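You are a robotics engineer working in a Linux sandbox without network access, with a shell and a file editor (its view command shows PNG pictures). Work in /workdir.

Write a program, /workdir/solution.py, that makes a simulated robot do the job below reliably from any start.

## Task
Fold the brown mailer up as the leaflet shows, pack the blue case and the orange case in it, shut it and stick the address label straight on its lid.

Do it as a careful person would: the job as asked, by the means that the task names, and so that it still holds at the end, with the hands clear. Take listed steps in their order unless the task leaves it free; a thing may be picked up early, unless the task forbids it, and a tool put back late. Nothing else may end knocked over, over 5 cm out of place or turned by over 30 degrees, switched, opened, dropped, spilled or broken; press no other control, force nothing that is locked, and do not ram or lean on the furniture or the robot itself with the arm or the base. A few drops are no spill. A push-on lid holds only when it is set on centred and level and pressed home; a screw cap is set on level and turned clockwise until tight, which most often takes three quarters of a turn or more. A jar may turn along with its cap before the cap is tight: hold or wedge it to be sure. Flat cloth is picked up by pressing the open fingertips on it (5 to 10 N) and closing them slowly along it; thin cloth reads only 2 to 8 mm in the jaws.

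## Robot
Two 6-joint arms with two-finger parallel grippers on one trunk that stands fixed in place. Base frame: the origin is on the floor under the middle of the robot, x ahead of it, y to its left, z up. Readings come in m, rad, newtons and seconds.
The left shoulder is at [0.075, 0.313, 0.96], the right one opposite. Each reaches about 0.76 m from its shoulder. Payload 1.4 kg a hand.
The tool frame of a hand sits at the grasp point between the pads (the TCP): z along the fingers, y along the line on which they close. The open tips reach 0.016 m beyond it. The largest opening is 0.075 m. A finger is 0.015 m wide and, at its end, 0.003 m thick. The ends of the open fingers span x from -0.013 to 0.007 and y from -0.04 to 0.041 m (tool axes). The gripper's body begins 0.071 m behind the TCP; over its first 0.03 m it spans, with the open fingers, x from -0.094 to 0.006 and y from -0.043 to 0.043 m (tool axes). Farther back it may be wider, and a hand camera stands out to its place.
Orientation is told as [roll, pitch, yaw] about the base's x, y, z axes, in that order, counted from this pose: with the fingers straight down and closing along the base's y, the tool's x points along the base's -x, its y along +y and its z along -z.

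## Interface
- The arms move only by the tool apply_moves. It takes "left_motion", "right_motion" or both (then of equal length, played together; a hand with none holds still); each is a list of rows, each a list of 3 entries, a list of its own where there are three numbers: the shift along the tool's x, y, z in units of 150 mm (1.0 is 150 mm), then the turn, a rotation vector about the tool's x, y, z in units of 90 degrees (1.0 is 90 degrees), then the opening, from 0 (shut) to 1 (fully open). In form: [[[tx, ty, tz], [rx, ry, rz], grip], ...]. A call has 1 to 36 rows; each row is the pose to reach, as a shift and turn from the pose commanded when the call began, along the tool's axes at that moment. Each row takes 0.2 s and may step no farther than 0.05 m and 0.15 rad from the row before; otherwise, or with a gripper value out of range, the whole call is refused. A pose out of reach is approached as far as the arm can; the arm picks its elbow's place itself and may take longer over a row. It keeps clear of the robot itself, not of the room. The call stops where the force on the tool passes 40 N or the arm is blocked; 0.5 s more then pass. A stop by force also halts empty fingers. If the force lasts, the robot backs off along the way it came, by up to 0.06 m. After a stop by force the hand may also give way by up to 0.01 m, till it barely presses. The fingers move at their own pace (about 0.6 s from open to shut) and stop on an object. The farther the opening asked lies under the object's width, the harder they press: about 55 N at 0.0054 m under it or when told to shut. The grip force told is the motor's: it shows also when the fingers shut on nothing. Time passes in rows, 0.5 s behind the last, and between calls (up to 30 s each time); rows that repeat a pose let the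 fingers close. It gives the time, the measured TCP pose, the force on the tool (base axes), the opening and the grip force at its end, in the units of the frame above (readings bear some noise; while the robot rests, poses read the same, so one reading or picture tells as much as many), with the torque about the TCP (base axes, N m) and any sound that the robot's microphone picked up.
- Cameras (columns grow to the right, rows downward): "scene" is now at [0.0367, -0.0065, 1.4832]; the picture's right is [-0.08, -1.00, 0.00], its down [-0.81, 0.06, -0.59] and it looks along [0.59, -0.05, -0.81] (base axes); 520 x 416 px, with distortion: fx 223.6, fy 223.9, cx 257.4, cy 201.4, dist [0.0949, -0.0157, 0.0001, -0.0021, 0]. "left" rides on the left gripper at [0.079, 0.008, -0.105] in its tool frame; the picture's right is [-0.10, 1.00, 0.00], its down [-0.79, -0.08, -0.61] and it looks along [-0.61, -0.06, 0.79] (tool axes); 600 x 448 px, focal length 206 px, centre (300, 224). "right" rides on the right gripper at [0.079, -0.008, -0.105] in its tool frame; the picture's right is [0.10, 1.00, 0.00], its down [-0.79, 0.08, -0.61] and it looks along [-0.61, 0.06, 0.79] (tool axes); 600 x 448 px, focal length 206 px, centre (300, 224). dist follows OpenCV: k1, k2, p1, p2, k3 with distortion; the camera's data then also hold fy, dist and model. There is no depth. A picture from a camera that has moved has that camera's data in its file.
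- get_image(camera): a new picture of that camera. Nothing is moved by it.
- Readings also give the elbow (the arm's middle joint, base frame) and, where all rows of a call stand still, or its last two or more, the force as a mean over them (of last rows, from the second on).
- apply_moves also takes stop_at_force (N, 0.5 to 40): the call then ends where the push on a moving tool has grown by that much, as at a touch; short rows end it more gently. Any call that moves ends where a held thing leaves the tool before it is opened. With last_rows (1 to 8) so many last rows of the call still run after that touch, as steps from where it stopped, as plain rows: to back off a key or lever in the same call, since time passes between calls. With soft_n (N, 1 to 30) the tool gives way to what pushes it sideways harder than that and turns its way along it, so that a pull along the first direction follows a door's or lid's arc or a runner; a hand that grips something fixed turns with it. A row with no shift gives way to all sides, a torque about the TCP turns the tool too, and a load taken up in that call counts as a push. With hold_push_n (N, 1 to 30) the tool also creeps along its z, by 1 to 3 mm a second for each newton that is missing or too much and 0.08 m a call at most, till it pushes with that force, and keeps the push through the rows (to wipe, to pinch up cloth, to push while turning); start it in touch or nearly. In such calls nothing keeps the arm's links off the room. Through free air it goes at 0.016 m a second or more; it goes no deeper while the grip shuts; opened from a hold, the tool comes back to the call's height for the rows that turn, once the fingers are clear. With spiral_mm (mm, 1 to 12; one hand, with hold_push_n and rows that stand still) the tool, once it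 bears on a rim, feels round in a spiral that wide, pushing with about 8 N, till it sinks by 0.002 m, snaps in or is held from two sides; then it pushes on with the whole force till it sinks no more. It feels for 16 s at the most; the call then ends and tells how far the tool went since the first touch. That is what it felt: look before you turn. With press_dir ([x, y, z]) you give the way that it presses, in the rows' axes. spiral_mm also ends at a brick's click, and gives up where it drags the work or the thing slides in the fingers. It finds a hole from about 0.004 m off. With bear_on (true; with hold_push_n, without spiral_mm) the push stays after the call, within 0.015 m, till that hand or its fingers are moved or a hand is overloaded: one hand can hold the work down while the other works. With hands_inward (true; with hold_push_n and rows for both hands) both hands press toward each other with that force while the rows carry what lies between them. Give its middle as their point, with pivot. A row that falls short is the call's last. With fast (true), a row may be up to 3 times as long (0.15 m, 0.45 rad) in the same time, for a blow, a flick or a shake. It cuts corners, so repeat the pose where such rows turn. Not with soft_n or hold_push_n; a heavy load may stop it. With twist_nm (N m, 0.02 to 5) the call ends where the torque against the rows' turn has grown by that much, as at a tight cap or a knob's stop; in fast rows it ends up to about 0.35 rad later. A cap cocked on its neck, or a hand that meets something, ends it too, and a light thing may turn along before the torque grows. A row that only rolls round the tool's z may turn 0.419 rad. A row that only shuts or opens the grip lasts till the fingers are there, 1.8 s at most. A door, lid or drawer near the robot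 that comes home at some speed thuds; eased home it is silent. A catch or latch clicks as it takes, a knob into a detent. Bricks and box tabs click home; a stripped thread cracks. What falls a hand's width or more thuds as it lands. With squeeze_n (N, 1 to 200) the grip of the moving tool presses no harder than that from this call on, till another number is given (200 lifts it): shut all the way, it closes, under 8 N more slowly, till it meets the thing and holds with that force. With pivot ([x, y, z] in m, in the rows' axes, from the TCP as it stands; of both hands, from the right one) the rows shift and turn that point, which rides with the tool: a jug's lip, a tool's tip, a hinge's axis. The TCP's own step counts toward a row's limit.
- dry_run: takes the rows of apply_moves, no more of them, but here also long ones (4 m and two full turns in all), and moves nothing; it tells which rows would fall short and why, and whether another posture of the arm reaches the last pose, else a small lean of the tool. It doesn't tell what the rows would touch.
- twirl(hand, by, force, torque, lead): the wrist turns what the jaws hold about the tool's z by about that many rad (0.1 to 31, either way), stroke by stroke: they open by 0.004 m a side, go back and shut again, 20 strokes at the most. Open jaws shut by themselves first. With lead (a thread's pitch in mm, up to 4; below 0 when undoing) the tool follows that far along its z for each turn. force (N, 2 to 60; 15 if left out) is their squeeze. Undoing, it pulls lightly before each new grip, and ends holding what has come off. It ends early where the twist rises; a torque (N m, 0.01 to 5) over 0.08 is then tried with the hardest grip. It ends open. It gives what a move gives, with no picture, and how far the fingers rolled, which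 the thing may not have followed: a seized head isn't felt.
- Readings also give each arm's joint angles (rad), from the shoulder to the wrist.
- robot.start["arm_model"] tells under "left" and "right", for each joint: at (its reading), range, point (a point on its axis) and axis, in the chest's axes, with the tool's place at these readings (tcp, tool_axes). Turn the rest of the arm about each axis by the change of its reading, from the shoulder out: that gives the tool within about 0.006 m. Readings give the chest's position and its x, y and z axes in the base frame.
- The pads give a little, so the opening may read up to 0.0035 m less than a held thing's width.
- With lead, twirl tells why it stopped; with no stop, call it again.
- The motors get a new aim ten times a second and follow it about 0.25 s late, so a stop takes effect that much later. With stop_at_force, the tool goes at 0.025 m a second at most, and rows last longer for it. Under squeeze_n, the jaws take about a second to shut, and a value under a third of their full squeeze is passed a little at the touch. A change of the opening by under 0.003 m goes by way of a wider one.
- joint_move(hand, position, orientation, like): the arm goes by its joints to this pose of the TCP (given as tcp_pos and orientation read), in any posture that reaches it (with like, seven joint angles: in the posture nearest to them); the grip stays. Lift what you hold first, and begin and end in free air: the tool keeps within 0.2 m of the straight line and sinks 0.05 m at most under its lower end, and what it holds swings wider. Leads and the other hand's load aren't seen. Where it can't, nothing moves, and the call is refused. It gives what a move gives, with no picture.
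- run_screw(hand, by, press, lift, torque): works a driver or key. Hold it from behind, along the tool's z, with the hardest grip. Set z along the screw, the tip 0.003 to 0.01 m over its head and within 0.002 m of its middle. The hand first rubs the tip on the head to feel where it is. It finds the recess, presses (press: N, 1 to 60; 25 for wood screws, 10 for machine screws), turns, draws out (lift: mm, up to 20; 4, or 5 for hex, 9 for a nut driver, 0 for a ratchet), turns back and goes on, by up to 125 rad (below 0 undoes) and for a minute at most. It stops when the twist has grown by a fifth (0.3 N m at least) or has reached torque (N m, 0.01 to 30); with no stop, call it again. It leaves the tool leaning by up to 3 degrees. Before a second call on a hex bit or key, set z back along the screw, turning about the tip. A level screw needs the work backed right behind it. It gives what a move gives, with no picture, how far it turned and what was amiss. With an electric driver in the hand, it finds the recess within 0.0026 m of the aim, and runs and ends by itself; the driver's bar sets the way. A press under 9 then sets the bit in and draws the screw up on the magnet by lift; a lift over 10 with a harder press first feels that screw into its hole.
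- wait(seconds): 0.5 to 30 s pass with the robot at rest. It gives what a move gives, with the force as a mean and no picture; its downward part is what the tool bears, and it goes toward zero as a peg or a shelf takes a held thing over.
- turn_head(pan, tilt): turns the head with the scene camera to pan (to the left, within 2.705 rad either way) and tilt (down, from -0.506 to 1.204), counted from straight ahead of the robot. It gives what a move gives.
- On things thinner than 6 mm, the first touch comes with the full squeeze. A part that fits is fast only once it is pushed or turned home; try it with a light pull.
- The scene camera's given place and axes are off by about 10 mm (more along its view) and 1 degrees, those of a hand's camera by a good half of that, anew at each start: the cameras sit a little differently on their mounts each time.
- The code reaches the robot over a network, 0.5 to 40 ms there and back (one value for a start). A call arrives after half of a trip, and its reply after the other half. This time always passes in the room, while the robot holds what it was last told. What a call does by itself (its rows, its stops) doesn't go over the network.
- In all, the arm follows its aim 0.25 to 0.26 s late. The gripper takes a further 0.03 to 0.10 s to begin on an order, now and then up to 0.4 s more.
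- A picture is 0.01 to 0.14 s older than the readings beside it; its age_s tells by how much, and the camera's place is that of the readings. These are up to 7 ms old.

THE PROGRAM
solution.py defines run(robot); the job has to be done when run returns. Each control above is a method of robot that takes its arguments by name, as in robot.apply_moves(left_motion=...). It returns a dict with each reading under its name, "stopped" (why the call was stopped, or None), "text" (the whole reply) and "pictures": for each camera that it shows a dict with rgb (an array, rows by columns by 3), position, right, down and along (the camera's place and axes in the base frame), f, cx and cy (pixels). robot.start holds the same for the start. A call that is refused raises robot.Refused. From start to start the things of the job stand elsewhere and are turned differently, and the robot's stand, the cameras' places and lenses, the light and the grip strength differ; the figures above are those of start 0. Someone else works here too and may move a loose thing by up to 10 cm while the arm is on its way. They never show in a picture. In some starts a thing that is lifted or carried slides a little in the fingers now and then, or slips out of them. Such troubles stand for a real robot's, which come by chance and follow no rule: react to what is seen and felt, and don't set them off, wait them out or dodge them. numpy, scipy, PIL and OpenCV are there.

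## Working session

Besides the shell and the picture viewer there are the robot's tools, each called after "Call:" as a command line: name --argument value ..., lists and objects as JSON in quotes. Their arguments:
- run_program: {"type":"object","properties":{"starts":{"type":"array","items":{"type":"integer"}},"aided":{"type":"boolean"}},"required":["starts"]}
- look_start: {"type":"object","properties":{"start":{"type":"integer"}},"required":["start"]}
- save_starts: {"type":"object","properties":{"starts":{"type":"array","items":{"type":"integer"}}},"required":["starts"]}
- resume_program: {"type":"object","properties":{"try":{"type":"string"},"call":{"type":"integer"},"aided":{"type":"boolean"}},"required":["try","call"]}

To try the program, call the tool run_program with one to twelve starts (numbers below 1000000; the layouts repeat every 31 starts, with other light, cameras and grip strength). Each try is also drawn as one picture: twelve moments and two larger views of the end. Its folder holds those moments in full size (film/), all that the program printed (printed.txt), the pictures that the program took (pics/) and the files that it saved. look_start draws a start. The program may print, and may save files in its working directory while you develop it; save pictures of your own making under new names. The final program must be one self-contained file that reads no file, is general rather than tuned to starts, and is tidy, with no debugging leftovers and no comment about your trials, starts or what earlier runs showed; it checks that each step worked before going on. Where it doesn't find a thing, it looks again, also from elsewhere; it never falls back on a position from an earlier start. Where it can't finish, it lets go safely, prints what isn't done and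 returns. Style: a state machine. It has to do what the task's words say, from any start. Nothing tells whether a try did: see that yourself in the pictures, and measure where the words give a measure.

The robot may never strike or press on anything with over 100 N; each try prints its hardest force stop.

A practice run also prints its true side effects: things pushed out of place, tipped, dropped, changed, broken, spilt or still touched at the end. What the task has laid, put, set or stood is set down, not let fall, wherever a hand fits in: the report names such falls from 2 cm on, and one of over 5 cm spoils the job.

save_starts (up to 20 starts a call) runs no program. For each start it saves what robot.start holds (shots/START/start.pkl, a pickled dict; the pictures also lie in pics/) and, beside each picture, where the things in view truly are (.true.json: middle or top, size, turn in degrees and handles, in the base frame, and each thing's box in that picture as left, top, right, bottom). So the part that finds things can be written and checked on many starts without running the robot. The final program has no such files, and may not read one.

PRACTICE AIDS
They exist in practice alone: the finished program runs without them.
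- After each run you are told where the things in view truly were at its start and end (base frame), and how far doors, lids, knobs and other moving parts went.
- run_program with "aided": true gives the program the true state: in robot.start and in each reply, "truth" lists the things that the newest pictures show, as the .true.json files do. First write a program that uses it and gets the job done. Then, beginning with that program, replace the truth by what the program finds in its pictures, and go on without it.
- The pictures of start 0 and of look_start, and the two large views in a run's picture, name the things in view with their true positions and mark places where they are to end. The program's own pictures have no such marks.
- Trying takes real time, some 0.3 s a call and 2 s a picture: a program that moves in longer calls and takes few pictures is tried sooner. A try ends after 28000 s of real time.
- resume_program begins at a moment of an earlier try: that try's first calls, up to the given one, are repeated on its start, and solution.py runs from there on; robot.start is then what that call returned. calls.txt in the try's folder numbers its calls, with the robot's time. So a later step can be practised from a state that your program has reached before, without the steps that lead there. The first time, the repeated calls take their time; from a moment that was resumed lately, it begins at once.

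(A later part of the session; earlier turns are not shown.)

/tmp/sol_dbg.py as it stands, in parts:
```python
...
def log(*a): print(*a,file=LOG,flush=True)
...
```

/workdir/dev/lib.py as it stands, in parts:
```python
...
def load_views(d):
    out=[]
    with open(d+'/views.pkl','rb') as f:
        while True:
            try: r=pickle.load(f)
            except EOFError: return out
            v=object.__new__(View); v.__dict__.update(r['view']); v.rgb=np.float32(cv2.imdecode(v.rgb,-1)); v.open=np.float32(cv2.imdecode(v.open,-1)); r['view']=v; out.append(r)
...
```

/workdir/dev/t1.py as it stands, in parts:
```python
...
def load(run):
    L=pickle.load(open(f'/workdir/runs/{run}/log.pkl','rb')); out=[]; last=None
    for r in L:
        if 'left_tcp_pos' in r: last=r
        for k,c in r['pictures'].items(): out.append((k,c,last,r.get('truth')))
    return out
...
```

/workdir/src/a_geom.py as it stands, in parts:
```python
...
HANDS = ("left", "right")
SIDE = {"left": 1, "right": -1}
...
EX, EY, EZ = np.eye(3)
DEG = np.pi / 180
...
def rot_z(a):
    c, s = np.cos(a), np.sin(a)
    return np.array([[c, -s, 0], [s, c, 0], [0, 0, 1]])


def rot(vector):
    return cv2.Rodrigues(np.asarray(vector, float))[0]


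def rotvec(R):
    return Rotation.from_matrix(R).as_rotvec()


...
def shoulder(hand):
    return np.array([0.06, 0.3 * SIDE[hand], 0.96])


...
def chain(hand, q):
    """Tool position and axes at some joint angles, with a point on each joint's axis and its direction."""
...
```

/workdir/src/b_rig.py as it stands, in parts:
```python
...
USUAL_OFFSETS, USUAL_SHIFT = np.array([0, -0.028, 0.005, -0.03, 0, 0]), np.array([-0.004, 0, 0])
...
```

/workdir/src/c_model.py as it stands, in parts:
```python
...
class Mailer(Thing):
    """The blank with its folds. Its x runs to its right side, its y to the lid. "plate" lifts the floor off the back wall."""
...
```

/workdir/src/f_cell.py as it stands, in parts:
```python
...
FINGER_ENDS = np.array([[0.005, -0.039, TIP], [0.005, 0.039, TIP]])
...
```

View /workdir/my/a.png

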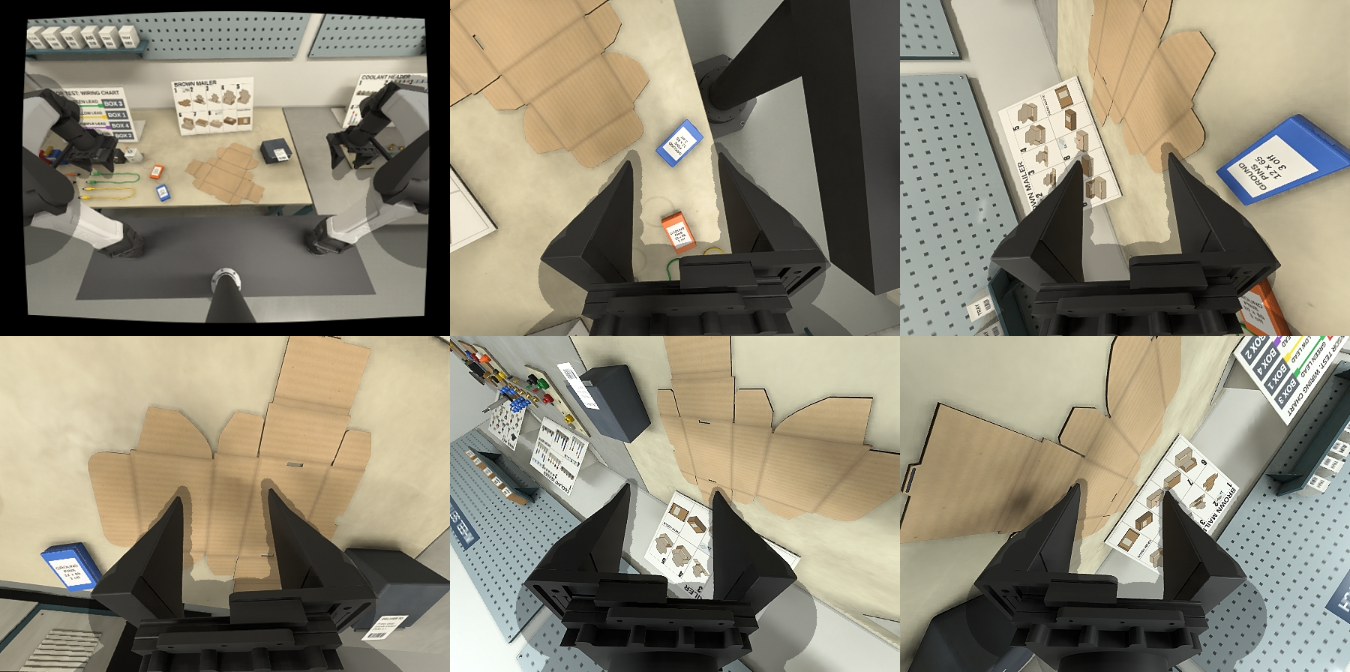

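```bash
cd /workdir; python - <<'E'
import re
t=open('runs/078_start4/log.txt').read(); print(t[-120:])
E
cat > /tmp/c.py <<'E'
import sys; sys.path.insert(0,'/workdir/dev')
from lib import *
D=[]
for s in (0,2,4,5,9,17,22):
    S,tips,lens,first,last,st=pickle.load(open(f'/workdir/runs/078_start{s}/sightings.pkl','rb'))
    t=load_views(f'/workdir/runs/078_start{s}')[0]['truth']['brown mailer']; m=Mailer(x=t['centre'][0],y=t['centre'][1],yaw=t['yaw'])
    for h in HANDS:
        if len(S[h])>9: D.append((s,h,S[h],np.median(tips[h],0),lens[h],m))
def tool(h,q,v,mode):
    p,R=chain(h,q+v[:6])[:2]
    if 'b' in mode: p=p+v[6:9]
    if 'p' in mode: p=p+rot_z(-SIDE[h]*q[0])@v[15:18]
    if 't' in mode: p=p+R@v[18:21]
    if 'r' in mode: Q=rot(v[21:24]*[1,1,0]); p=shoulder(h)+Q@(p-shoulder(h)); R=Q@R
    return p,R
def res(v,d,mode,S):
    s,h,_,tip,(la,lR),m=d; out=[]; mR=rot(v[12:15]); cp=v[9:12]+mR@la; cR=mR@lR
    for q,at,axes in S:
        p,R=tool(h,q,v,mode); turn=rotvec(R@cR@(m.R@axes).T)
        out+=[(p+R@cp-m.at(*at*1000)+np.cross(turn,-EZ*at[2]))/0.001,turn/(0.3*DEG)]
    e=(FINGER_ENDS-cp)@cR
    return np.concatenate(out),(e[:,:2]/e[:,2:]-tip).ravel()/0.0015
u=np.r_[USUAL_OFFSETS,np.zeros(18)]; sp=np.array([0.012,0.02,0.02,0.05,0.03,0.03]+[.012]*3+[.008]*3+[.012]*3+[.012]*6+[.01]*3)
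def solve(d,mode,S): return least_squares(lambda v:np.r_[(v-u)/sp,np.concatenate(res(v,d,mode,S))],u,x_scale=sp,loss='soft_l1',f_scale=1.5,max_nfev=15).x
for mode in ('b','p','t','bt','bp','br'):
    E=[];P=[]
    for d in D:
        S=d[2]; P.append(solve(d,mode,S))
        for k in range(3):
            v=solve(d,mode,[x for i,x in enumerate(S) if i%3!=k]); E.append(res(v,d,mode,S[k::3])[0].reshape(-1,6))
    E=np.vstack(E); print(mode,'cv median abs',(np.median(abs(E),0)*10).round(),'rms',(np.sqrt((E**2).mean(0))*10).round())
    if mode in('b','t','bt'):
        for d,v in zip(D,P): print('  ',d[0],d[1][0],v[:6]/DEG,v[6:9]*1e3,'m',v[9:12]*1e3,v[12:15]/DEG,'t',v[18:21]*1e3)
E
time python /tmp/c.py
```

```text
ise Trouble("a pose is out of the %s arm's reach" % self.hand)<run_path>.Trouble: a pose is out of the left arm's reach

b cv median abs [11. 11. 12.  9. 11.  6.] rms [21. 21. 22. 13. 15. 13.]
   0 l [ 0.2 -1.4  0.8  0.8  1.3 -2.5] [10.4 -3.7  1.4] m [ 1.6 -5.9  7.5] [-0.6  0.   0.3] t [0. 0. 0.]
   0 r [-0.  -1.9  0.8 -1.4  0.1 -0.7] [ 0.1  2.8 -1.3] m [-1.7 -1.8 -6.1] [ 0.1  0.4 -0.3] t [0. 0. 0.]
   2 l [-0.9 -1.6  0.2 -0.2 -2.2 -1.5] [ 1.  -1.  -1.1] m [-1.  -2.2 10.2] [0.5 0.7 0.3] t [0. 0. 0.]
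   2 r [ 0.5 -1.9  1.   1.2  1.3  4.8] [12.3 -1.3 -1.3] m [ 8.3  0.6 -1.2] [-0.7 -0.3  0.5] t [0. 0. 0.]
   4 l [ 0.3 -1.4 -0.6  6.9  1.4 -0.2] [25.2 -2.3 -8.5] m [-6.5 -2.2  4. ] [ 0.1 -0.5 -0.5] t [0. 0. 0.]
   4 r [-0.2 -1.6  0.4 -3.5 -0.4 -0.1] [-12.2   0.   -1.3] m [ 7.2  0.  -9.4] [-0.1 -0.4  0. ] t [0. 0. 0.]
   5 l [-0.3 -1.3  0.8  0.8  0.6  1.1] [ 8.  -1.3  1.2] m [-2.9 -3.  -0.5] [-0.4  0.3 -0.2] t [0. 0. 0.]
   5 r [ 0.1 -1.6  0.2 -0.5  1.1  1. ] [ 0.2  2.6 -2.1] m [1.3 0.3 0.6] [0.2 0.5 0. ] t [0. 0. 0.]
   9 l [-0.7 -2.   1.5 -4.1 -1.5  0.6] [-9.5  1.3  2.9] m [ 5.8 -1.8  3.1] [-0.8  0.2 -0.2] t [0. 0. 0.]
   9 r [ 0.4 -2.3  0.9  0.8  1.5  2.6] [ 6.7  1.  -4.3] m [-15.9  -5.3   1.4] [ 0.3 -0.7  0. ] t [0. 0. 0.]
   17 r [-0.2 -1.8  0.3  1.  -0.1  1.3] [ 5.5  0.6 -3.4] m [-2.9  2.   4.5] [-0.4  0.3 -0.4] t [0. 0. 0.]
   22 l [-0.6 -1.8  0.8  0.4 -0.9 -1.9] [ 5.6 -2.8 -1.5] m [ 3.  -1.1 -4.1] [0.5 0.6 0.1] t [0. 0. 0.]
   22 r [ 1.  -1.7  0.3 -2.4  2.1 -4.6] [-5.1  2.2  0.3] m [ 1.3 -5.2 -4.7] [ 1.  -0.2  0.1] t [0. 0. 0.]
p cv median abs [17. 22. 12.  9. 11.  8.] rms [30. 44. 23. 14. 16. 13.]
t cv median abs [22. 21. 15. 10. 14.  8.] rms [40. 34. 29. 17. 22. 14.]
   0 l [-0.  -0.7 -1.6  1.9  1.2 -2.5] [ 0. -0. -0.] m [ 1.  -5.9  8.3] [-0.5  0.1  0.3] t [ 1.8 -0.4  4.2]
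   0 r [ 0.3 -1.5  0.6 -1.6  0.1 -0.5] [ 0. -0.  0.] m [-3.  -1.6 -3.7] [ 0.1  0.4 -0.3] t [ 1.5 -0.5 -2.5]
   2 l [-0.9 -1.3  0.  -0.4 -2.2 -1.6] [-0.  0.  0.] m [-1.5 -2.1 11.2] [0.5 0.8 0.2] t [ 0.2 -0.4 -1.2]
   2 r [-0.3 -0.9 -1.2  2.1  1.3  4. ] [-0. -0.  0.] m [7.4 0.7 0.1] [-0.5  0.   0.6] t [ 0.2 -0.8  2.1]
   4 l [-1.   0.5 -4.4  8.2  1.4 -2.1] [ 0.  0. -0.] m [-6.9 -2.2  4.6] [-0.  -0.2 -1. ] t [-3.5  0.9 11.8]
   4 r [ 0.7 -2.   1.9 -4.3 -0.3  0.5] [-0. -0. -0.] m [ 5.9 -0.2 -7.5] [-0.  -0.6  0.2] t [ 1.7  0.3 -5.7]
   5 l [-0.7 -0.6 -1.   1.5  0.6  0.7] [ 0. -0. -0.] m [-3.9 -2.9  0.9] [-0.4  0.5 -0.3] t [ 1.9 -1.3  1.5]
   5 r [ 0.3 -1.4  0.2 -0.9  1.1  1.2] [ 0.  0. -0.] m [0.1 0.4 2.6] [0.2 0.5 0. ] t [ 1.8 -0.4 -1.3]
   9 l [-0.3 -2.4  2.7 -4.6 -1.5  0.8] [-0. -0.  0.] m [ 5.1 -1.6  4.2] [-0.9  0.1 -0.4] t [ 0.2 -1.1 -7.3]
   9 r [-0.1 -1.6  0.2  0.4  1.4  1.9] [-0. -0. -0.] m [-16.2  -5.4   2. ] [ 0.3 -0.6  0.2] t [0.3 1.3 1.3]
   17 r [-0.4 -1.2 -0.2  0.7 -0.1  1. ] [ 0.  0. -0.] m [-3.4  2.   5.5] [-0.3  0.5 -0.3] t [0.2 0.5 1. ]
   22 l [-0.7 -1.3 -0.1  0.6 -0.9 -1.9] [-0.  0.  0.] m [ 2.4 -1.1 -3.1] [0.5 0.7 0.1] t [1.6 0.2 2.2]
   22 r [ 1.5 -2.   1.  -2.8  2.1 -4. ] [ 0. -0.  0.] m [ 1.  -5.1 -4.2] [ 0.9 -0.2  0. ] t [ 0.4 -1.1 -2.4]
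bt cv median abs [12. 12. 12.  9. 10.  6.] rms [20. 21. 22. 12. 16. 13.]
   0 l [ 0.3 -1.4  0.8  0.9  1.3 -2.4] [11.3 -3.9  0.7] m [ 1.1 -5.9  8.3] [-0.5 -0.1  0.3] t [ 0.9  0.4 -1.8]
   0 r [-0.  -1.8  0.8 -1.3  0.1 -0.8] [ 1.   3.5 -2.1] m [-3.  -1.6 -3.7] [ 0.1  0.3 -0.3] t [ 1.4 -0.3 -3.9]
   2 l [-0.9 -1.8  0.4 -0.1 -2.2 -1.7] [ 2.6 -2.3 -3.4] m [-1.4 -2.2 11.1] [0.5 0.7 0.2] t [ 0.2 -0.4 -3.3]
   2 r [ 0.6 -2.   1.1  1.3  1.3  4.8] [13.6 -0.8 -3.3] m [7.5 0.6 0.2] [-0.7 -0.3  0.4] t [ 1.2  0.3 -3.4]
   4 l [ 0.3 -1.6 -0.3  6.8  1.4 -0.2] [26.3 -2.8 -9.6] m [-6.8 -2.2  4.6] [ 0.1 -0.5 -0.5] t [ 0.6 -0.  -2.2]
   4 r [-0.2 -1.6  0.3 -3.5 -0.4 -0.2] [-11.9   0.4  -1.5] m [ 5.8 -0.2 -7.5] [-0.1 -0.4  0.2] t [ 1.8  0.8 -2.7]
   5 l [-0.3 -1.4  0.5  1.2  0.6  1. ] [ 8.3 -2.  -1.2] m [-3.8 -2.9  0.9] [-0.4  0.2 -0.3] t [ 1.6 -0.7 -2.5]
   5 r [ 0.1 -1.7  0.2 -0.4  1.1  0.9] [ 1.1  3.3 -3.5] m [0.1 0.4 2.6] [0.2 0.5 0. ] t [ 1.3 -0.1 -3.5]
   9 l [-0.7 -1.9  1.4 -4.1 -1.5  0.4] [-8.8  0.6  2. ] m [ 5.1 -1.6  4.2] [-0.9  0.1 -0.4] t [ 1.1 -0.9 -2.4]
   9 r [ 0.3 -2.4  1.   0.8  1.5  2.3] [ 7.6  2.2 -5.5] m [-16.   -5.4   1.7] [ 0.3 -0.7  0.1] t [-0.6  0.7 -2.2]
   17 r [-0.2 -2.1  0.5  1.2 -0.1  1.2] [ 8.   1.5 -5.9] m [-3.4  1.9  5.4] [-0.4  0.3 -0.3] t [ 0.6  0.7 -3.6]
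   22 l [-0.6 -1.7  0.8  0.5 -0.9 -1.8] [ 6.  -3.  -2.1] m [ 2.4 -1.1 -3.1] [0.5 0.5 0.1] t [ 0.9 -0.  -1.7]
   22 r [ 1.1 -1.7  0.3 -2.3  2.1 -4.3] [-4.3  2.3 -0.9] m [ 0.9 -5.1 -4.1] [ 1.  -0.2 -0. ] t [ 0.7 -1.  -1.7]
bp cv median abs [12. 11. 13.  9. 10.  7.] rms [22. 22. 23. 13. 15. 13.]
br cv median abs [12. 10.  9.  7.  9.  6.] rms [21. 21. 18. 11. 14. 12.]
real	3m1.646s
user	3m0.952s
sys	0m0.598s
```

```bash
cd /workdir; ls runs/060_start13; for f in /tmp/e2.py /tmp/e4.py /tmp/e5.py /tmp/e6.py; do echo "## $f"; cut -c1-330 $f; done; for i in 050 051 052 053 054 055 056 057 058 059; do echo $i $(ls runs/${i}_start13/*.pkl 2>/dev/null | xargs -n1 basename 2>/dev/null); done
```

```text
calls.txt
film
film.png
log.txt
pics
printed.txt
side.pkl
solution.py
## /tmp/e2.py
def run(robot):
    b=X(robot,CAL[13]); b.restore('/workdir/runs/046_start13/under.pkl'); b.watch=('front','back'); m0=b.m
    m=b.m=Mailer(0.44,0.11,-57*DEG)
    w=b['left'].goal; w1=turned(w,m0.middle,EZ*(m.yaw-m0.yaw),m.middle-m0.middle)
    w2=at_tip(m.at(-187,-20,118),rot(m.way(-22*DEG,0,0))@toolq(m,180,5,0,1),0,push=[0,0,.3])
    b.mv('left',w.but([0,0,.03]),w1.but([0,0,.04]),w2,step=0.02); b.pic('scene'); b.rep('lifted','left')
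    c,Q=plane(b) if not FAKE else (m.at(-4,3,50),rot_z(m.yaw-.08)@rot_y(.31)@rot_x(-.21))
    R=toolq(m,-95,29,35,1); G=at_tip(c+Q@[.042,-.074,0],R,.9)
    b.go('right',G.but(-R[:,2]*.055),m=None); b.mv('right',G,step=0.015); b.pic('right'); b.pic('scene'); b.rep('around','right'); w3=at_tip(m.at(-192,-12,55),rot(m.way(-16*DEG,0,0))@toolq(m,180,16,0,1),0); b.move({'right':G.but(grip=0),'left':w3},step=0.012,rest=1); b.rep('pinched','right')
    w=b['left'].goal; b.mv('left',w.but(grip=.3),rest=1); b.mv('left',w.but(-w.R[:,2]*.04,grip=.3)); b.pic('scene'); b.rep('handed','right'); b.keep('handed')
    if not FAKE: c,Q=plane(b); log('grasp',Q.T@(b['right'].tip()-c)*1000)
    m=b.m=Mailer(0.425,0.08,-66*DEG)
    P=lambda *a,**k:plate_pinch(b.m,*a,x=42,gam=35,r=24,**k); mv=lambda *w,**k:b.mv('right',*w,**k)
    mv(P(20,8,up=10),step=0.015); b.pic('scene'); b.rep('low','right')
    hold_at(b,'left',-25,85,[(m,P(20,8)),(m,P(82,2))],('back','lid')); b.m=m; b.rep('held','right')
    for th in (35,60,82):
        mv(P(th,3,push=2*np.array([np.sin(th*DEG),np.cos(th*DEG)])+th/20*np.array([np.cos(th*DEG),-np.sin(th*DEG)])),step=0.015); b.rep('plate %d'%th,'right')
    unhold(b,'left',0.02); b.m=m; b.go('left',PARK['left'],m=None); b.pic('scene'); b.rep('alone','right'); b.keep('plate')
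    mv(P(84,2,up=10)); ws=[]
    for k in np.linspace(0,1,7): b.m=about_crease(m,-66-84*k,to=m.at(0,49.4,0)[:2]*(1-k)+k*np.array([.41,.11])); ws.append(P(86,2,up=10))
    mv(*ws); b.pic('scene'); b.rep('spun','right')
    for th,f in((88,(0,-2)),(95,(1.5,-6)),(108,(1,-6)),(120,(0,-6)),(132,(-1,-5)),(143,(-1.5,-5))):
        mv(P(th,0,push=f),step=0.012); b.rep('plate %d'%th,'right')
    b.take(robot.wait(seconds=6)); b.pic('scene'); b.rep('held','right')
    mv(P(120,0,push=(0,-3)),P(90,0,up=8)); b.rep('back','right'); m2=b.m; ws=[]
    for k in np.linspace(0,1,6): b.m=about_crease(m2,-150+72*k,to=m2.at(0,49.4,0)[:2]*(1-k**3)+k**3*np.array([.48,.06])); ws.append(P(84-32*k**.5,2,up=10))
    mv(*ws); mv(P(36,4,up=4),P(20,24,push=(0,-2)),P(0,52,push=(0,-3)),P(0,75,push=(0,-4)),P(0,92,push=(0,-5)),step=0.015); b.pic('scene'); b.rep('up','right'); b.keep('walls')
## /tmp/e4.py
def run(robot):
    b=X(robot,CAL[13]); b.restore('/workdir/runs/062_start13/free.pkl'); b.watch=('front','back'); b.m=boxed(b.m)
    b.blocks['orange case']=Block([.334,.324,.757],[.044,.078],5*DEG); b.blocks['blue case']=Block([.61,.298,.757],[.044,.078],9*DEG)
    ridge(b,'right'); unhold(b,'right'); b.park('right'); b.pic('scene'); b.rep('ridged')
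    pack(b,'orange case',30); pull_case(b,'blue case',.46,.33,20); pack(b,'blue case',-30); b.m=boxed(b.m); b.keep('packed')
    take_side(b,'left'); fold_wing(b,'right'); take_side(b,'right'); drop_side(b,'left'); fold_wing(b,'left'); b.keep('wings'); fold_flap(b); b.keep('flap')
    b.park('left'); drop_side(b,'right'); ridge(b,'right',states=[b.m.folded({'lid':a*DEG}) for a in(0,30,60,97)]); shut_lid(b)
## /tmp/e5.py
def run(robot):
    b=X(robot,CAL[13]); b.restore('/workdir/runs/072_start13/wings.pkl'); b.watch=('front','back','lid')
    bend_flap(b,'right'); b.park('right'); relocate(b); b.keep('bent')
    hem(b,'left'); b.m=b.m.folded({'lid':80*DEG,'flap':90*DEG}); b.park(); b.pic('scene'); b.rep('end'); b.take(robot.wait(seconds=20)); b.pic('scene'); b.rep('later'); b.keep('shut')
## /tmp/e6.py
def run(robot):
    b=X(robot,CAL[13]); b.restore('/workdir/runs/075_start13/parked.pkl'); b.watch=('front','back','lid','flap'); m=b.m; h='right'
    L=Mailer(0.512,-0.339,-79*DEG); R=toolq(L,-90,25,0,1); W=lambda y,z,g,el=25,**k:at_tip(L.at(0,y,z),toolq(L,-90,el,0,1),g,**k)
    view(b,'left',L.at(0,-30,75),100,25,.22,[W(-24,76,.5),W(-60,150,0,0)])
    def snap(t): b.pic('left'); say_label(b,t); b.pic(h); b.rep(t,h)
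    b.go(h,W(-60,88,.5)); b.mv(h,W(-24,76,.5),step=0.01,check=False); snap('around')
    b.mv(h,W(-24,76,0),rest=2,squeeze_n=20,check=False); snap('pinched'); b.keep('pinched')
    b.mv(h,W(-24,88,0),W(-20,100,0),step=0.005,check=False); snap('up')
    b.mv(h,W(-14,120,0),W(-10,150,0),step=0.005,check=False); snap('off'); b.keep('off')
    b.take(robot.wait(seconds=5)); snap('later')
050 plate.pkl walls.pkl
051
052 handed.pkl plate.pkl walls.pkl
053 handed.pkl over.pkl plate.pkl walls.pkl
054 ears.pkl
055 ears.pkl side.pkl
056 side.pkl
057 nudged.pkl side.pkl
058 walls.pkl
059 nudged.pkl rolled.pkl side.pkl
```

```bash
cd /workdir; for i in 046 058 059 060 061 062 072 074; do echo "## $i"; sed -n '/^def run(robot)/,$p' runs/${i}_start13/solution.py | tail -n +2 | sed -E "s/b\.(pic|rep|keep)\([^)]*\);? ?//g; s/b=X.*watch=\([^)]*\);?//" | cut -c1-330; done; cat runs/059_start13/log.txt | sed -E 's/ (l|r)(be|fe|i|o|t) [0-9]+//g' | cut -c1-150 | head -60
```

```text
## 046
    
    hold(b,'right',40,-10,tool(b.m,-20,62,0,-1)); m=b.m
    W=pinch_chain(b,'left'); unhold(b,'right'); 
    w=b['left'].goal; b.mv('left',w.but([0,0,.055],push=[0,0,.2]),step=0.015); 
    V=lambda *a,**k:plate_way(m,*a,x=32,**k); g=V(0,0,45).f
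    b.go('right',V(8,178,48)); b.mv('right',V(4,172,48),V(5,132,48),step=0.008); 
    b.mv('left',w.but([0,0,.02]),w.but([0,0,.02],grip=.3),w.but([0,0,.02]+m.way(-.03,0,.01),grip=.3),step=0.015); m=b.see(); m.folds=dict.fromkeys(PANELS,0.)
    def P(th):
        return None
    hold_at(b,'left',-10,88,[(m,V(5,135,48)),(m,V(80,135,85))],('back','lid')); 
    for th,el in((20,52),(40,58),(60,70),(80,85)):
        b.mv('right',V(th,135,el,T=min(th/20,1.7),N=1,off=1.5),step=0.015); 
    b.take(robot.wait(seconds=6));  
    for th,el in((60,70),(45,58),(30,52)):
        b.mv('right',V(th,135,el,off=1.5),step=0.015); 
    
## 058
    
    P=lambda *a,**k:plate_pinch(b.m,*a,x=42.7,gam=31,r=9.7,**k); mv=lambda *w,**k:b.mv('right',*w,**k)
    mv(P(143,0,push=(-1.5,-5)))
    for i in range(3): b.take(robot.wait(seconds=20)); 
    mv(P(120,0,push=(0,-3)),P(100,0,up=8)); m2=b.m; ws=[]
    for k in np.linspace(0,1,6): b.m=about_crease(m2,-150+72*k,to=m2.at(0,49.4,0)[:2]*(1-k**4)+k**4*np.array([.48,.06])); ws.append(P(84-36*k**.5,2,up=10))
    for w in ws: mv(w); 
    mv(P(36,4,up=4),P(20,24,push=(0,-2)),P(0,52,push=(0,-3)),P(0,75,push=(0,-4)),P(0,92,push=(0,-5)),step=0.015); 
    for i in range(2): b.take(robot.wait(seconds=10)); 
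## 059
    
    raise_side(b,'left'); nudge(b,'left'); roll_side(b,'left'); 
## 060
     h='left'; m=b.m
    W=lambda *a,**k:side_way(m,h,*a,gam=25,**k); f=W(92,90,0).f
    b.mv(h,W(92,160,0,r=34,g=.36),rest=2,squeeze_n=200); 
    b.mv(h,W(92,163,-6,r=47,g=.36),rest=2,step=0.008); 
    w=W(92,180,-6,r=46,g=.18)
    for n in (8,14,22,35,50,15,6):
        b.mv(h,w.but(grip=0),rest=5,squeeze_n=n); 
    b.mv(h,w.but(grip=0,push=[0,0,-15]),rest=2); 
    b.mv(h,w.but(grip=0),w.but(grip=.5),rest=2,squeeze_n=200); 
## 061
     m=b.m
    b.mv('left',side_hold(m,'left',g=.5),rest=1); b.mv('left',side_hold(m,'left'),side_hold(m,'left',F=10),rest=2,squeeze_n=50); 
    w=b['right'].goal.but(push=[0,0,0]); b.mv('right',w,ramp=5); b.mv('right',w.but(grip=.25),rest=2,squeeze_n=200); b.mv('right',w.but(-w.R[:,2]*.07,grip=.25)); 
    m=b.m=m.folded({'left outer':90*DEG,'left top':85*DEG,'left inner':95*DEG,'back':83*DEG,'front':90*DEG})
    fold_ear(b,'right','back'); fold_ear(b,'right','front'); m=b.m; h='right'
    hold=side_hold(m,'left'); tilt=lambda a:turned(hold,m.at(-85,0,0),m.way(0,-a*DEG,0)); W=lambda *a,**k:side_way(m,h,*a,gam=25,**k); f=W(92,90,0).f
    b.go(h,W(0,0,62,r=78,dz=20)); b.mv('left',hold.but(push=[0,0,-3]),tilt(9).but(push=[0,0,-3]),ramp=5); b.mv(h,W(0,0,62,r=38,dz=12),step=0.015); 
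    b.move({h:[W(20,0,62,off=6,T=1),W(25,0,60,off=6,T=1.3),W(30,0,56,off=6,T=1.3)],'left':[tilt(5),hold,hold.but(push=[0,0,-14])]},step=0.012,ramp=5); 
    roll_side(b,h,entry=False); 
## 062
     m0=b.m; h='right'
    m=b.m=Mailer(0.44,0.12,-85*DEG,m0.folds); hold=side_hold(m,'left'); b.mv('left',side_hold(m0,'left'),side_hold(m0,'left').but([0,0,.015]),hold.but([0,0,.015]),hold.but(push=[0,0,-3]),ramp=5,step=0.02)
    tilt=lambda a:turned(hold,m.at(-85,0,0),m.way(0,-a*DEG,0)); W=lambda *a,**k:side_way(m,h,*a,gam=28,**k); f=W(92,90,0).f
    b.go(h,W(0,0,58,r=78,dz=20)); b.mv('left',tilt(12).but(push=[0,0,-3]),ramp=5); b.mv(h,W(0,0,58,r=34,dz=14),step=0.015); 
    b.move({h:[W(20,0,58,off=6,T=1),W(25,0,58,off=6,T=1.3),W(30,0,56,off=6,T=1.3)],'left':[tilt(6),hold,hold.but(push=[0,0,-14])]},step=0.012,ramp=5); 
    roll_side(b,h,gam=28,entry=False); 
    w=b[h].goal.but(push=[0,0,0]); b.mv(h,w,ramp=5); b.mv(h,w.but(grip=.4),rest=1,squeeze_n=200); b.mv(h,w.but(-w.R[:,2]*.08,grip=.4)); 
    b.mv('left',hold,ramp=5); b.mv('left',hold.but(grip=.4),rest=1,squeeze_n=200); b.mv('left',hold.but(-hold.R[:,2]*.08,grip=.4)); b.park(); b.see(); 
## 072
     b.m=boxed(b.m); tow(b,'left',.39,.07,-90)
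    hold_flap(b,'left'); fold_wing(b,'right',top=172,T=2.2); b.park('right'); drop_flap(b,'left'); b.park('left'); relocate(b); 
    hold_flap(b,'right'); fold_wing(b,'left',top=172,T=2.2); b.park('left'); bend_flap(b,'right'); b.park('right'); relocate(b); 
    hem(b,'left'); b.m=b.m.folded({'lid':80*DEG,'flap':90*DEG}); b.park(); b.take(robot.wait(seconds=20)); 
## 074
     m=b.m=b.m.folded({'lid':84*DEG,'flap':86*DEG}); h='right'
    W=lambda *a,**k:lid_press(m,h,83,*a,**k)
    b.go(h,W(84,off=25)); b.mv(h,W(84,off=4),W(84,F=3),step=0.008); 
    w=b['left'].goal.but(push=[0,0,0]); b.mv('left',w.but(m.way(0,-.012,.006),grip=.9),w.but(m.way(-.02,-.015,.06),grip=.9),step=0.01); b.park('left'); 
    for a,F in((90,3),(95,4),(97,6),(97,10),(97,16)): b.mv(h,W(a,F=F),step=0.008,rest=1); ,h)
    
    b.mv(h,W(97,F=2),W(97),W(97,off=10),W(97,off=60),step=0.008); b.take(robot.wait(seconds=20)); 
   tight goal left orange case 3
   CHECK left orange case -5 at [-196.  -32.   19.]
under l tip [-185.   -22.2   16.9] lag [-2.1  2.7  4.7] F [-4. -1.  4.] g0 back 67 front 67.8 | m 1 -1 1 z21 t24
down l tip [-171.    -9.8   46.4] lag [ 2.2 -1.6  1.3] F [-0. -0. -2.] g0 back 68 front 90.6 | m 3 6 0 
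side up l tip [-81.7  -7.1 102.6] lag [5.1 0.8 0.8] F [-1. -1. -0.] g0 back 68 front 90.5.3 | m 3 6 0 
released l tip [-204.1   -7.3   78.1] lag [-0.4  0.6  1.4] F [ 0. -0. -1.] g0 back 68 front 90 | m 3 6 0 
picked left wing left gap 9 (1, 'left wing') own lean 60 az 179 cam -74
nudged l tip [-87.3  51.6  90. ] lag [ 0.7 -1.8 -2.4] F [-0.  1. -0.] g0 back 91 front 90 lw 3.6 | m 0 0 0 
left it l tip [-138.2   90.    82.1] lag [-0.2 -0.5 -0.5] F [ 1. -0.  0.] g0 back 81 front 90 | m 0 0 0 
kept nudged t 229.3
side up l tip [-64.   -5.6  97. ] lag [0.9 2.2 0.6] F [-4. -2.  1.] g0 front 90 | m 0 0 0 
side 60 l tip [-41.3  -6.9  81.2] lag [7.1 1.2 1. ] F [-1. -0.  2.] g45 front 90 | m 0 0 0 
side 80 l tip [-35.2  -5.8  67.7] lag [ 7.7  2.2 -0.9] F [2. 1. 1.] g60 back 81 front 90 | m 0 0 0 
side 95 l tip [-33.8  -6.7  57.1] lag [ 8.1  1.4 -2.1] F [0. 1. 2.] g59 back 82 front 90 | m 0 0 0 
side 112 l tip [-37.1  -8.1  46.4] lag [ 6.6  0.1 -2. ] F [1. 1. 3.] g53 back 82 front 90 | m 0 0 0 
side 128 l tip [-46.2  -8.5  36.3] lag [ 2.  -0.5 -2.5] F [-1.  0.  3.] g39 back 83 front 90 | m 0 0 0 
side 150 l tip [-58.7  -7.   29. ] lag [-1.7  0.9  0.3] F [3. 1. 1.] g29 back 83 front 90 | m 0 0 0 
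side 168 l tip [-67.6  -7.7  26.4] lag [-0.5  0.3  2.6] F [-0. -1.  6.] g19 back 83 front 90 | m 0 0 0 
shut l tip [-68.   -7.6  26.3] lag [1.6 0.3 5.7] F [ 1. -2. 11.] g18 back 83 front 90 | m 0 0 0 
seen l tip [-68.   -7.6  26.3] lag [1.6 0.3 5.7] F [ 1. -2. 11.] g18 back 83 front 90 | m 0 0 0 
kept rolled t 246.3
dragged l tip [-72.5  -8.8  26.2] lag [-0.8 -0.7  5.7] F [-4. -3. 19.] g14 back 83 front 90 | m 0 0 0 
opened l tip [-58.8  -4.1  27.7] lag [1.1 3.6 6.9] F [ 1. -0.  2.] g37 back 83 front 89 | m 0 0 0 
kept side t 250.3
```

```bash
cd /workdir; grep -h 'picked\|chose' runs/05[3-9]_start13/log.txt runs/06[1-3]_start13/log.txt runs/07[2-7]_start13/log.txt | cut -c1-120 | sort | uniq; for i in 053; do sed -E 's/ (l|r)(be|fe|i|o|t) [0-9.-]+//g' runs/${i}_start13/log.txt | cut -c1-170 | head -30; done; grep -h 'click\|shut\|dragged\|side 1[56]' runs/06[0-3]_start13/log.txt | sed -E 's/ (l|r)(be|fe) [0-9.-]+//g' | cut -c1-200
```

```text
chose hold left gap 20 ok lean 15 az 60 cam 136
chose view left gap 19 (0, 'table') lean 73 az 101 cam -157
picked left back ear left gap 10 (2, 'left back ear') own lean 30 az -162 cam -8
picked left back ear left gap 10 (7, 'left back ear') own lean 60 az -162 cam 125
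picked left front ear left gap 10 (1, 'left front ear') own lean 20 az 138 cam 2
picked left front ear left gap 10 (1, 'left front ear') own lean 30 az 158 cam -154
picked left wing left gap 10 (1, 'left wing') own lean 30 az -154 cam 0
picked left wing left gap 5 (6, 'lid') own lean 45 az -170 cam 10
picked left wing left gap 9 (1, 'left wing') own lean 30 az 159 cam -47
picked left wing left gap 9 (1, 'left wing') own lean 60 az 179 cam -74
picked lid left gap 11 (1, 'lid') own lean 15 az -114 cam -93
picked ridge right gap 14 (0, 'right top') own lean 0 az 0 cam 45
picked ridge right gap 2 (2, 'right wing') own lean 40 az -14 cam -85
picked right back ear right gap 9 (0, 'right back ear') own lean 40 az -41 cam -166
picked right front ear right gap 10 (1, 'right front ear') own lean 40 az 20 cam -160
picked right wing right gap 10 (1, 'right wing') own lean 60 az -14 cam -14
picked right wing right gap 3 (6, 'flap') own lean 75 az -10 cam -10
lifted l tip [-187.7  -16.4   99.3] lag [-0.7  3.5 -0.7] F [1. 0. 1.] g2 front 0.1 | m 6 13 -3 z68 t20
   plane 5 centre [ 5.5 13.2 69.6] yaw/roll/pitch [ -2.8   8.  -18. ] front45 [ 49.8 -87.9  95.2]
around r tip [ 46.  -61.8  87.2] lag [-0.9 -0.7  0.1] F [-1. -1.  0.] g67 back 4.2 front 0.1 | m 5 -2 -4 z72 t22
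loose r tip [ 46.  -60.9  85.6] lag [-0.9  0.2 -1.4] F [-1. -1.  0.] g12 back 4.1 front 0.1 | m 5 -2 -4 z73 t21
   CHECK left trunk 2 at [-243.  -18.  105.]
handed r tip [ 46.  -60.2  86.8] lag [-0.9  0.9 -0.3] F [-0. -1.  0.] g2 back 5.3 front 7.6 | m 4 -3 -2 z67 t19
kept handed t 110.0
   plane 7 centre [ 4.2 -2.7 70.2] yaw/roll/pitch [ -1.6   2.  -19.4] front45 [  47.7 -102.   103.1]
grasp [ 42.7 -59.1  -1.6] [-51.3  85.1 -11.2]
gam 31.076501241778622
low r tip [ 41.4 -51.   55.1] lag [-1.2  1.   5. ] F [-0.  1.  0.] g2 back 6.6 front 9 | m -4 5 1 z35 t17
chose hold left gap 20 ok lean 15 az 60 cam 136
hold l tip [-19.3  80.3   3.7] lag [5.5 0.1 0.7] F [ 1.  1. 17.] g0 back 19 front 5.0 lid 3.7 | m -5 -1 1 z23 t23
held r tip [ 40.4 -54.2  48.6] lag [-2.2 -2.  -1.2] F [-2.  4.  0.] g2 back 19 front 5.0 lid 3.7 | m -5 -1 1 z23 t23
plate 35 r tip [ 41.1 -43.2  63.7] lag [-1.5 -3.9 -0.4] F [ 2. -7.  0.] g2 back 33 front 5.0 | m -5 3 1 z28 t33
plate 60 r tip [40.6 -3.5 96.3] lag [-2.1  0.9  0.5] F [ 2. -6.  2.] g2 back 61 front 0.7 | m -5 22 1 z44 t61
plate 82 r tip [ 39.6  35.7 108. ] lag [-3.2  0.8 -1. ] F [ 1. -4.  3.] g2 back 84 front -0.3 | m -6 41 2 z50 t84
alone r tip [ 43.6  45.3 105.7] lag [ 0.8 10.1 -3.4] F [-0. -2.  1.] g2 back 74 front 7.6 | m -2 60 1 z48 t75
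kept plate t 128.4
spun r tip [ 41.   43.9 118.5] lag [-1.7  1.5  0.6] F [0. 1. 1.] g2 back 71 front 8 lid 5.4 | m -5 56 0 z59 t78
plate 88 r tip [ 44.7  45.3 108.3] lag [ 2.  -0.4 -1.6] F [-2. -2.  4.] g2 back 77 front 10 | m -0 57 0 z49 t77
plate 95 r tip [ 44.8  62.2 109. ] lag [ 2.   3.1 -0.5] F [-1. -1.  5.] g2 back 85 front 9 | m -1 65 0 z50 t85
plate 108 r tip [ 45.5  88.4 107.9] lag [2.8 5.2 3.3] F [-2.  0.  9.] g2 back 99 front 7.9 | m -0 79 -1 z50 t99
plate 120 r tip [ 44.2 108.9  95.2] lag [ 1.5  5.1 -0.2] F [1. 1. 7.] g2 back 118 front 0.3 | m -3 85 -1 z44 t119
plate 132 r tip [ 43.9 121.9  78. ] lag [ 1.2 -0.3 -4.1] F [1. 1. 3.] g2 back 135 front -3.9 | m -3 85 -1 z36 t135
plate 143 r tip [ 43.9 133.6  69.8] lag [ 1.1 -2.3  2.9] F [0. 1. 6.] g2 back 138 front -0.4 lid 6.8 | m -3 89 0 z36 t145
plate 152 r tip [ 43.3 143.2  61.5] lag [ 0.5 -1.7  8.7] F [0. 2. 8.] g2 back 139 front 0.7 lid 14 | m -2 93 0 z36 t153
held r tip [ 43.3 143.2  61.5] lag [ 0.5 -1.7  8.7] F [-0.  1.  8.] g2 back 140 front 0.5 lid 13 | m -3 93 0 z36 t154
kept over t 147.4
back r tip [ 45.4  48.6 116. ] lag [ 2.7 -0.8 -2.1] F [-0. -1. -2.] g2 back 88 front -0.5 | m 0 49 0 z55 t90
   >> heard: click
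dragged l tip [-76.8  -8.5   5. ] lag [-0.5 -0.4 -5.6] F [-0.  1. 12.] g10.3/7 back 83 front 89 li 99 lo 90 lt 81 | m 0 1 0 
side 150 r tip [ 60.4 -13.3  16.4] lag [ 4.8 -5.  -7.7] F [ 1. -1.  0.] g31.5/0 back 83 front 82 li 100 lo 90 lt 81 | m 1 2 0  HANDS 3
side 162 r tip [64.5 -9.  11.7] lag [ 3.2 -1.  -3.8] F [ 0. -0.  1.] g25.9/0 back 83 front 82 li 100 lo 90 lt 81 | m 1 2 0  HANDS 5
shut r tip [ 79.4 -10.1  11.2] lag [-0.6 -1.9 -2.6] F [1. 0. 0.] g2.6/21 back 83 front 82 li 99 lo 90 lt 81 | m 2 3 0 z2 t1 HANDS 14
dragged r tip [ 79.5 -13.3   4.2] lag [-0.2 -4.9 -9.4] F [-0.  1. 12.] g3.2/8 back 83 front 84 li 100 lo 90 lt 81 | m 2 3 0  HANDS 15
side 150 r tip [56.2 -8.5 25.2] lag [ 0.  -0.6  0.8] F [-1.  0.  2.] g30.1/1 back 83 front 82 li 100 lo 90 lt 80 ri 65 ro 90 rt 86 | m 0 0 -1 
side 162 r tip [61.7 -6.4 17.4] lag [0.3 1.4 1.7] F [-1.  0.  2.] g25.6/0 back 83 front 82 li 100 lo 90 lt 81 ri 76 ro 89 rt 86 | m 0 0 -1 
shut r tip [76.  -6.2 17.9] lag [0.4 1.6 4.3] F [-1. -0. -0.] g8.9/32 back 83 front 82 li 100 lo 90 lt 81 ri 108 ro 90 rt 72 | m 0 0 -1 
dragged r tip [77.9 -8.9 13.8] lag [ 2.1 -0.8  0.5] F [ 1. -0. 16.] g8.9/31 back 83 front 82 li 100 lo 90 lt 81 ri 108 ro 90 rt 72 | m 0 0 -1 
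   >> heard: click
```

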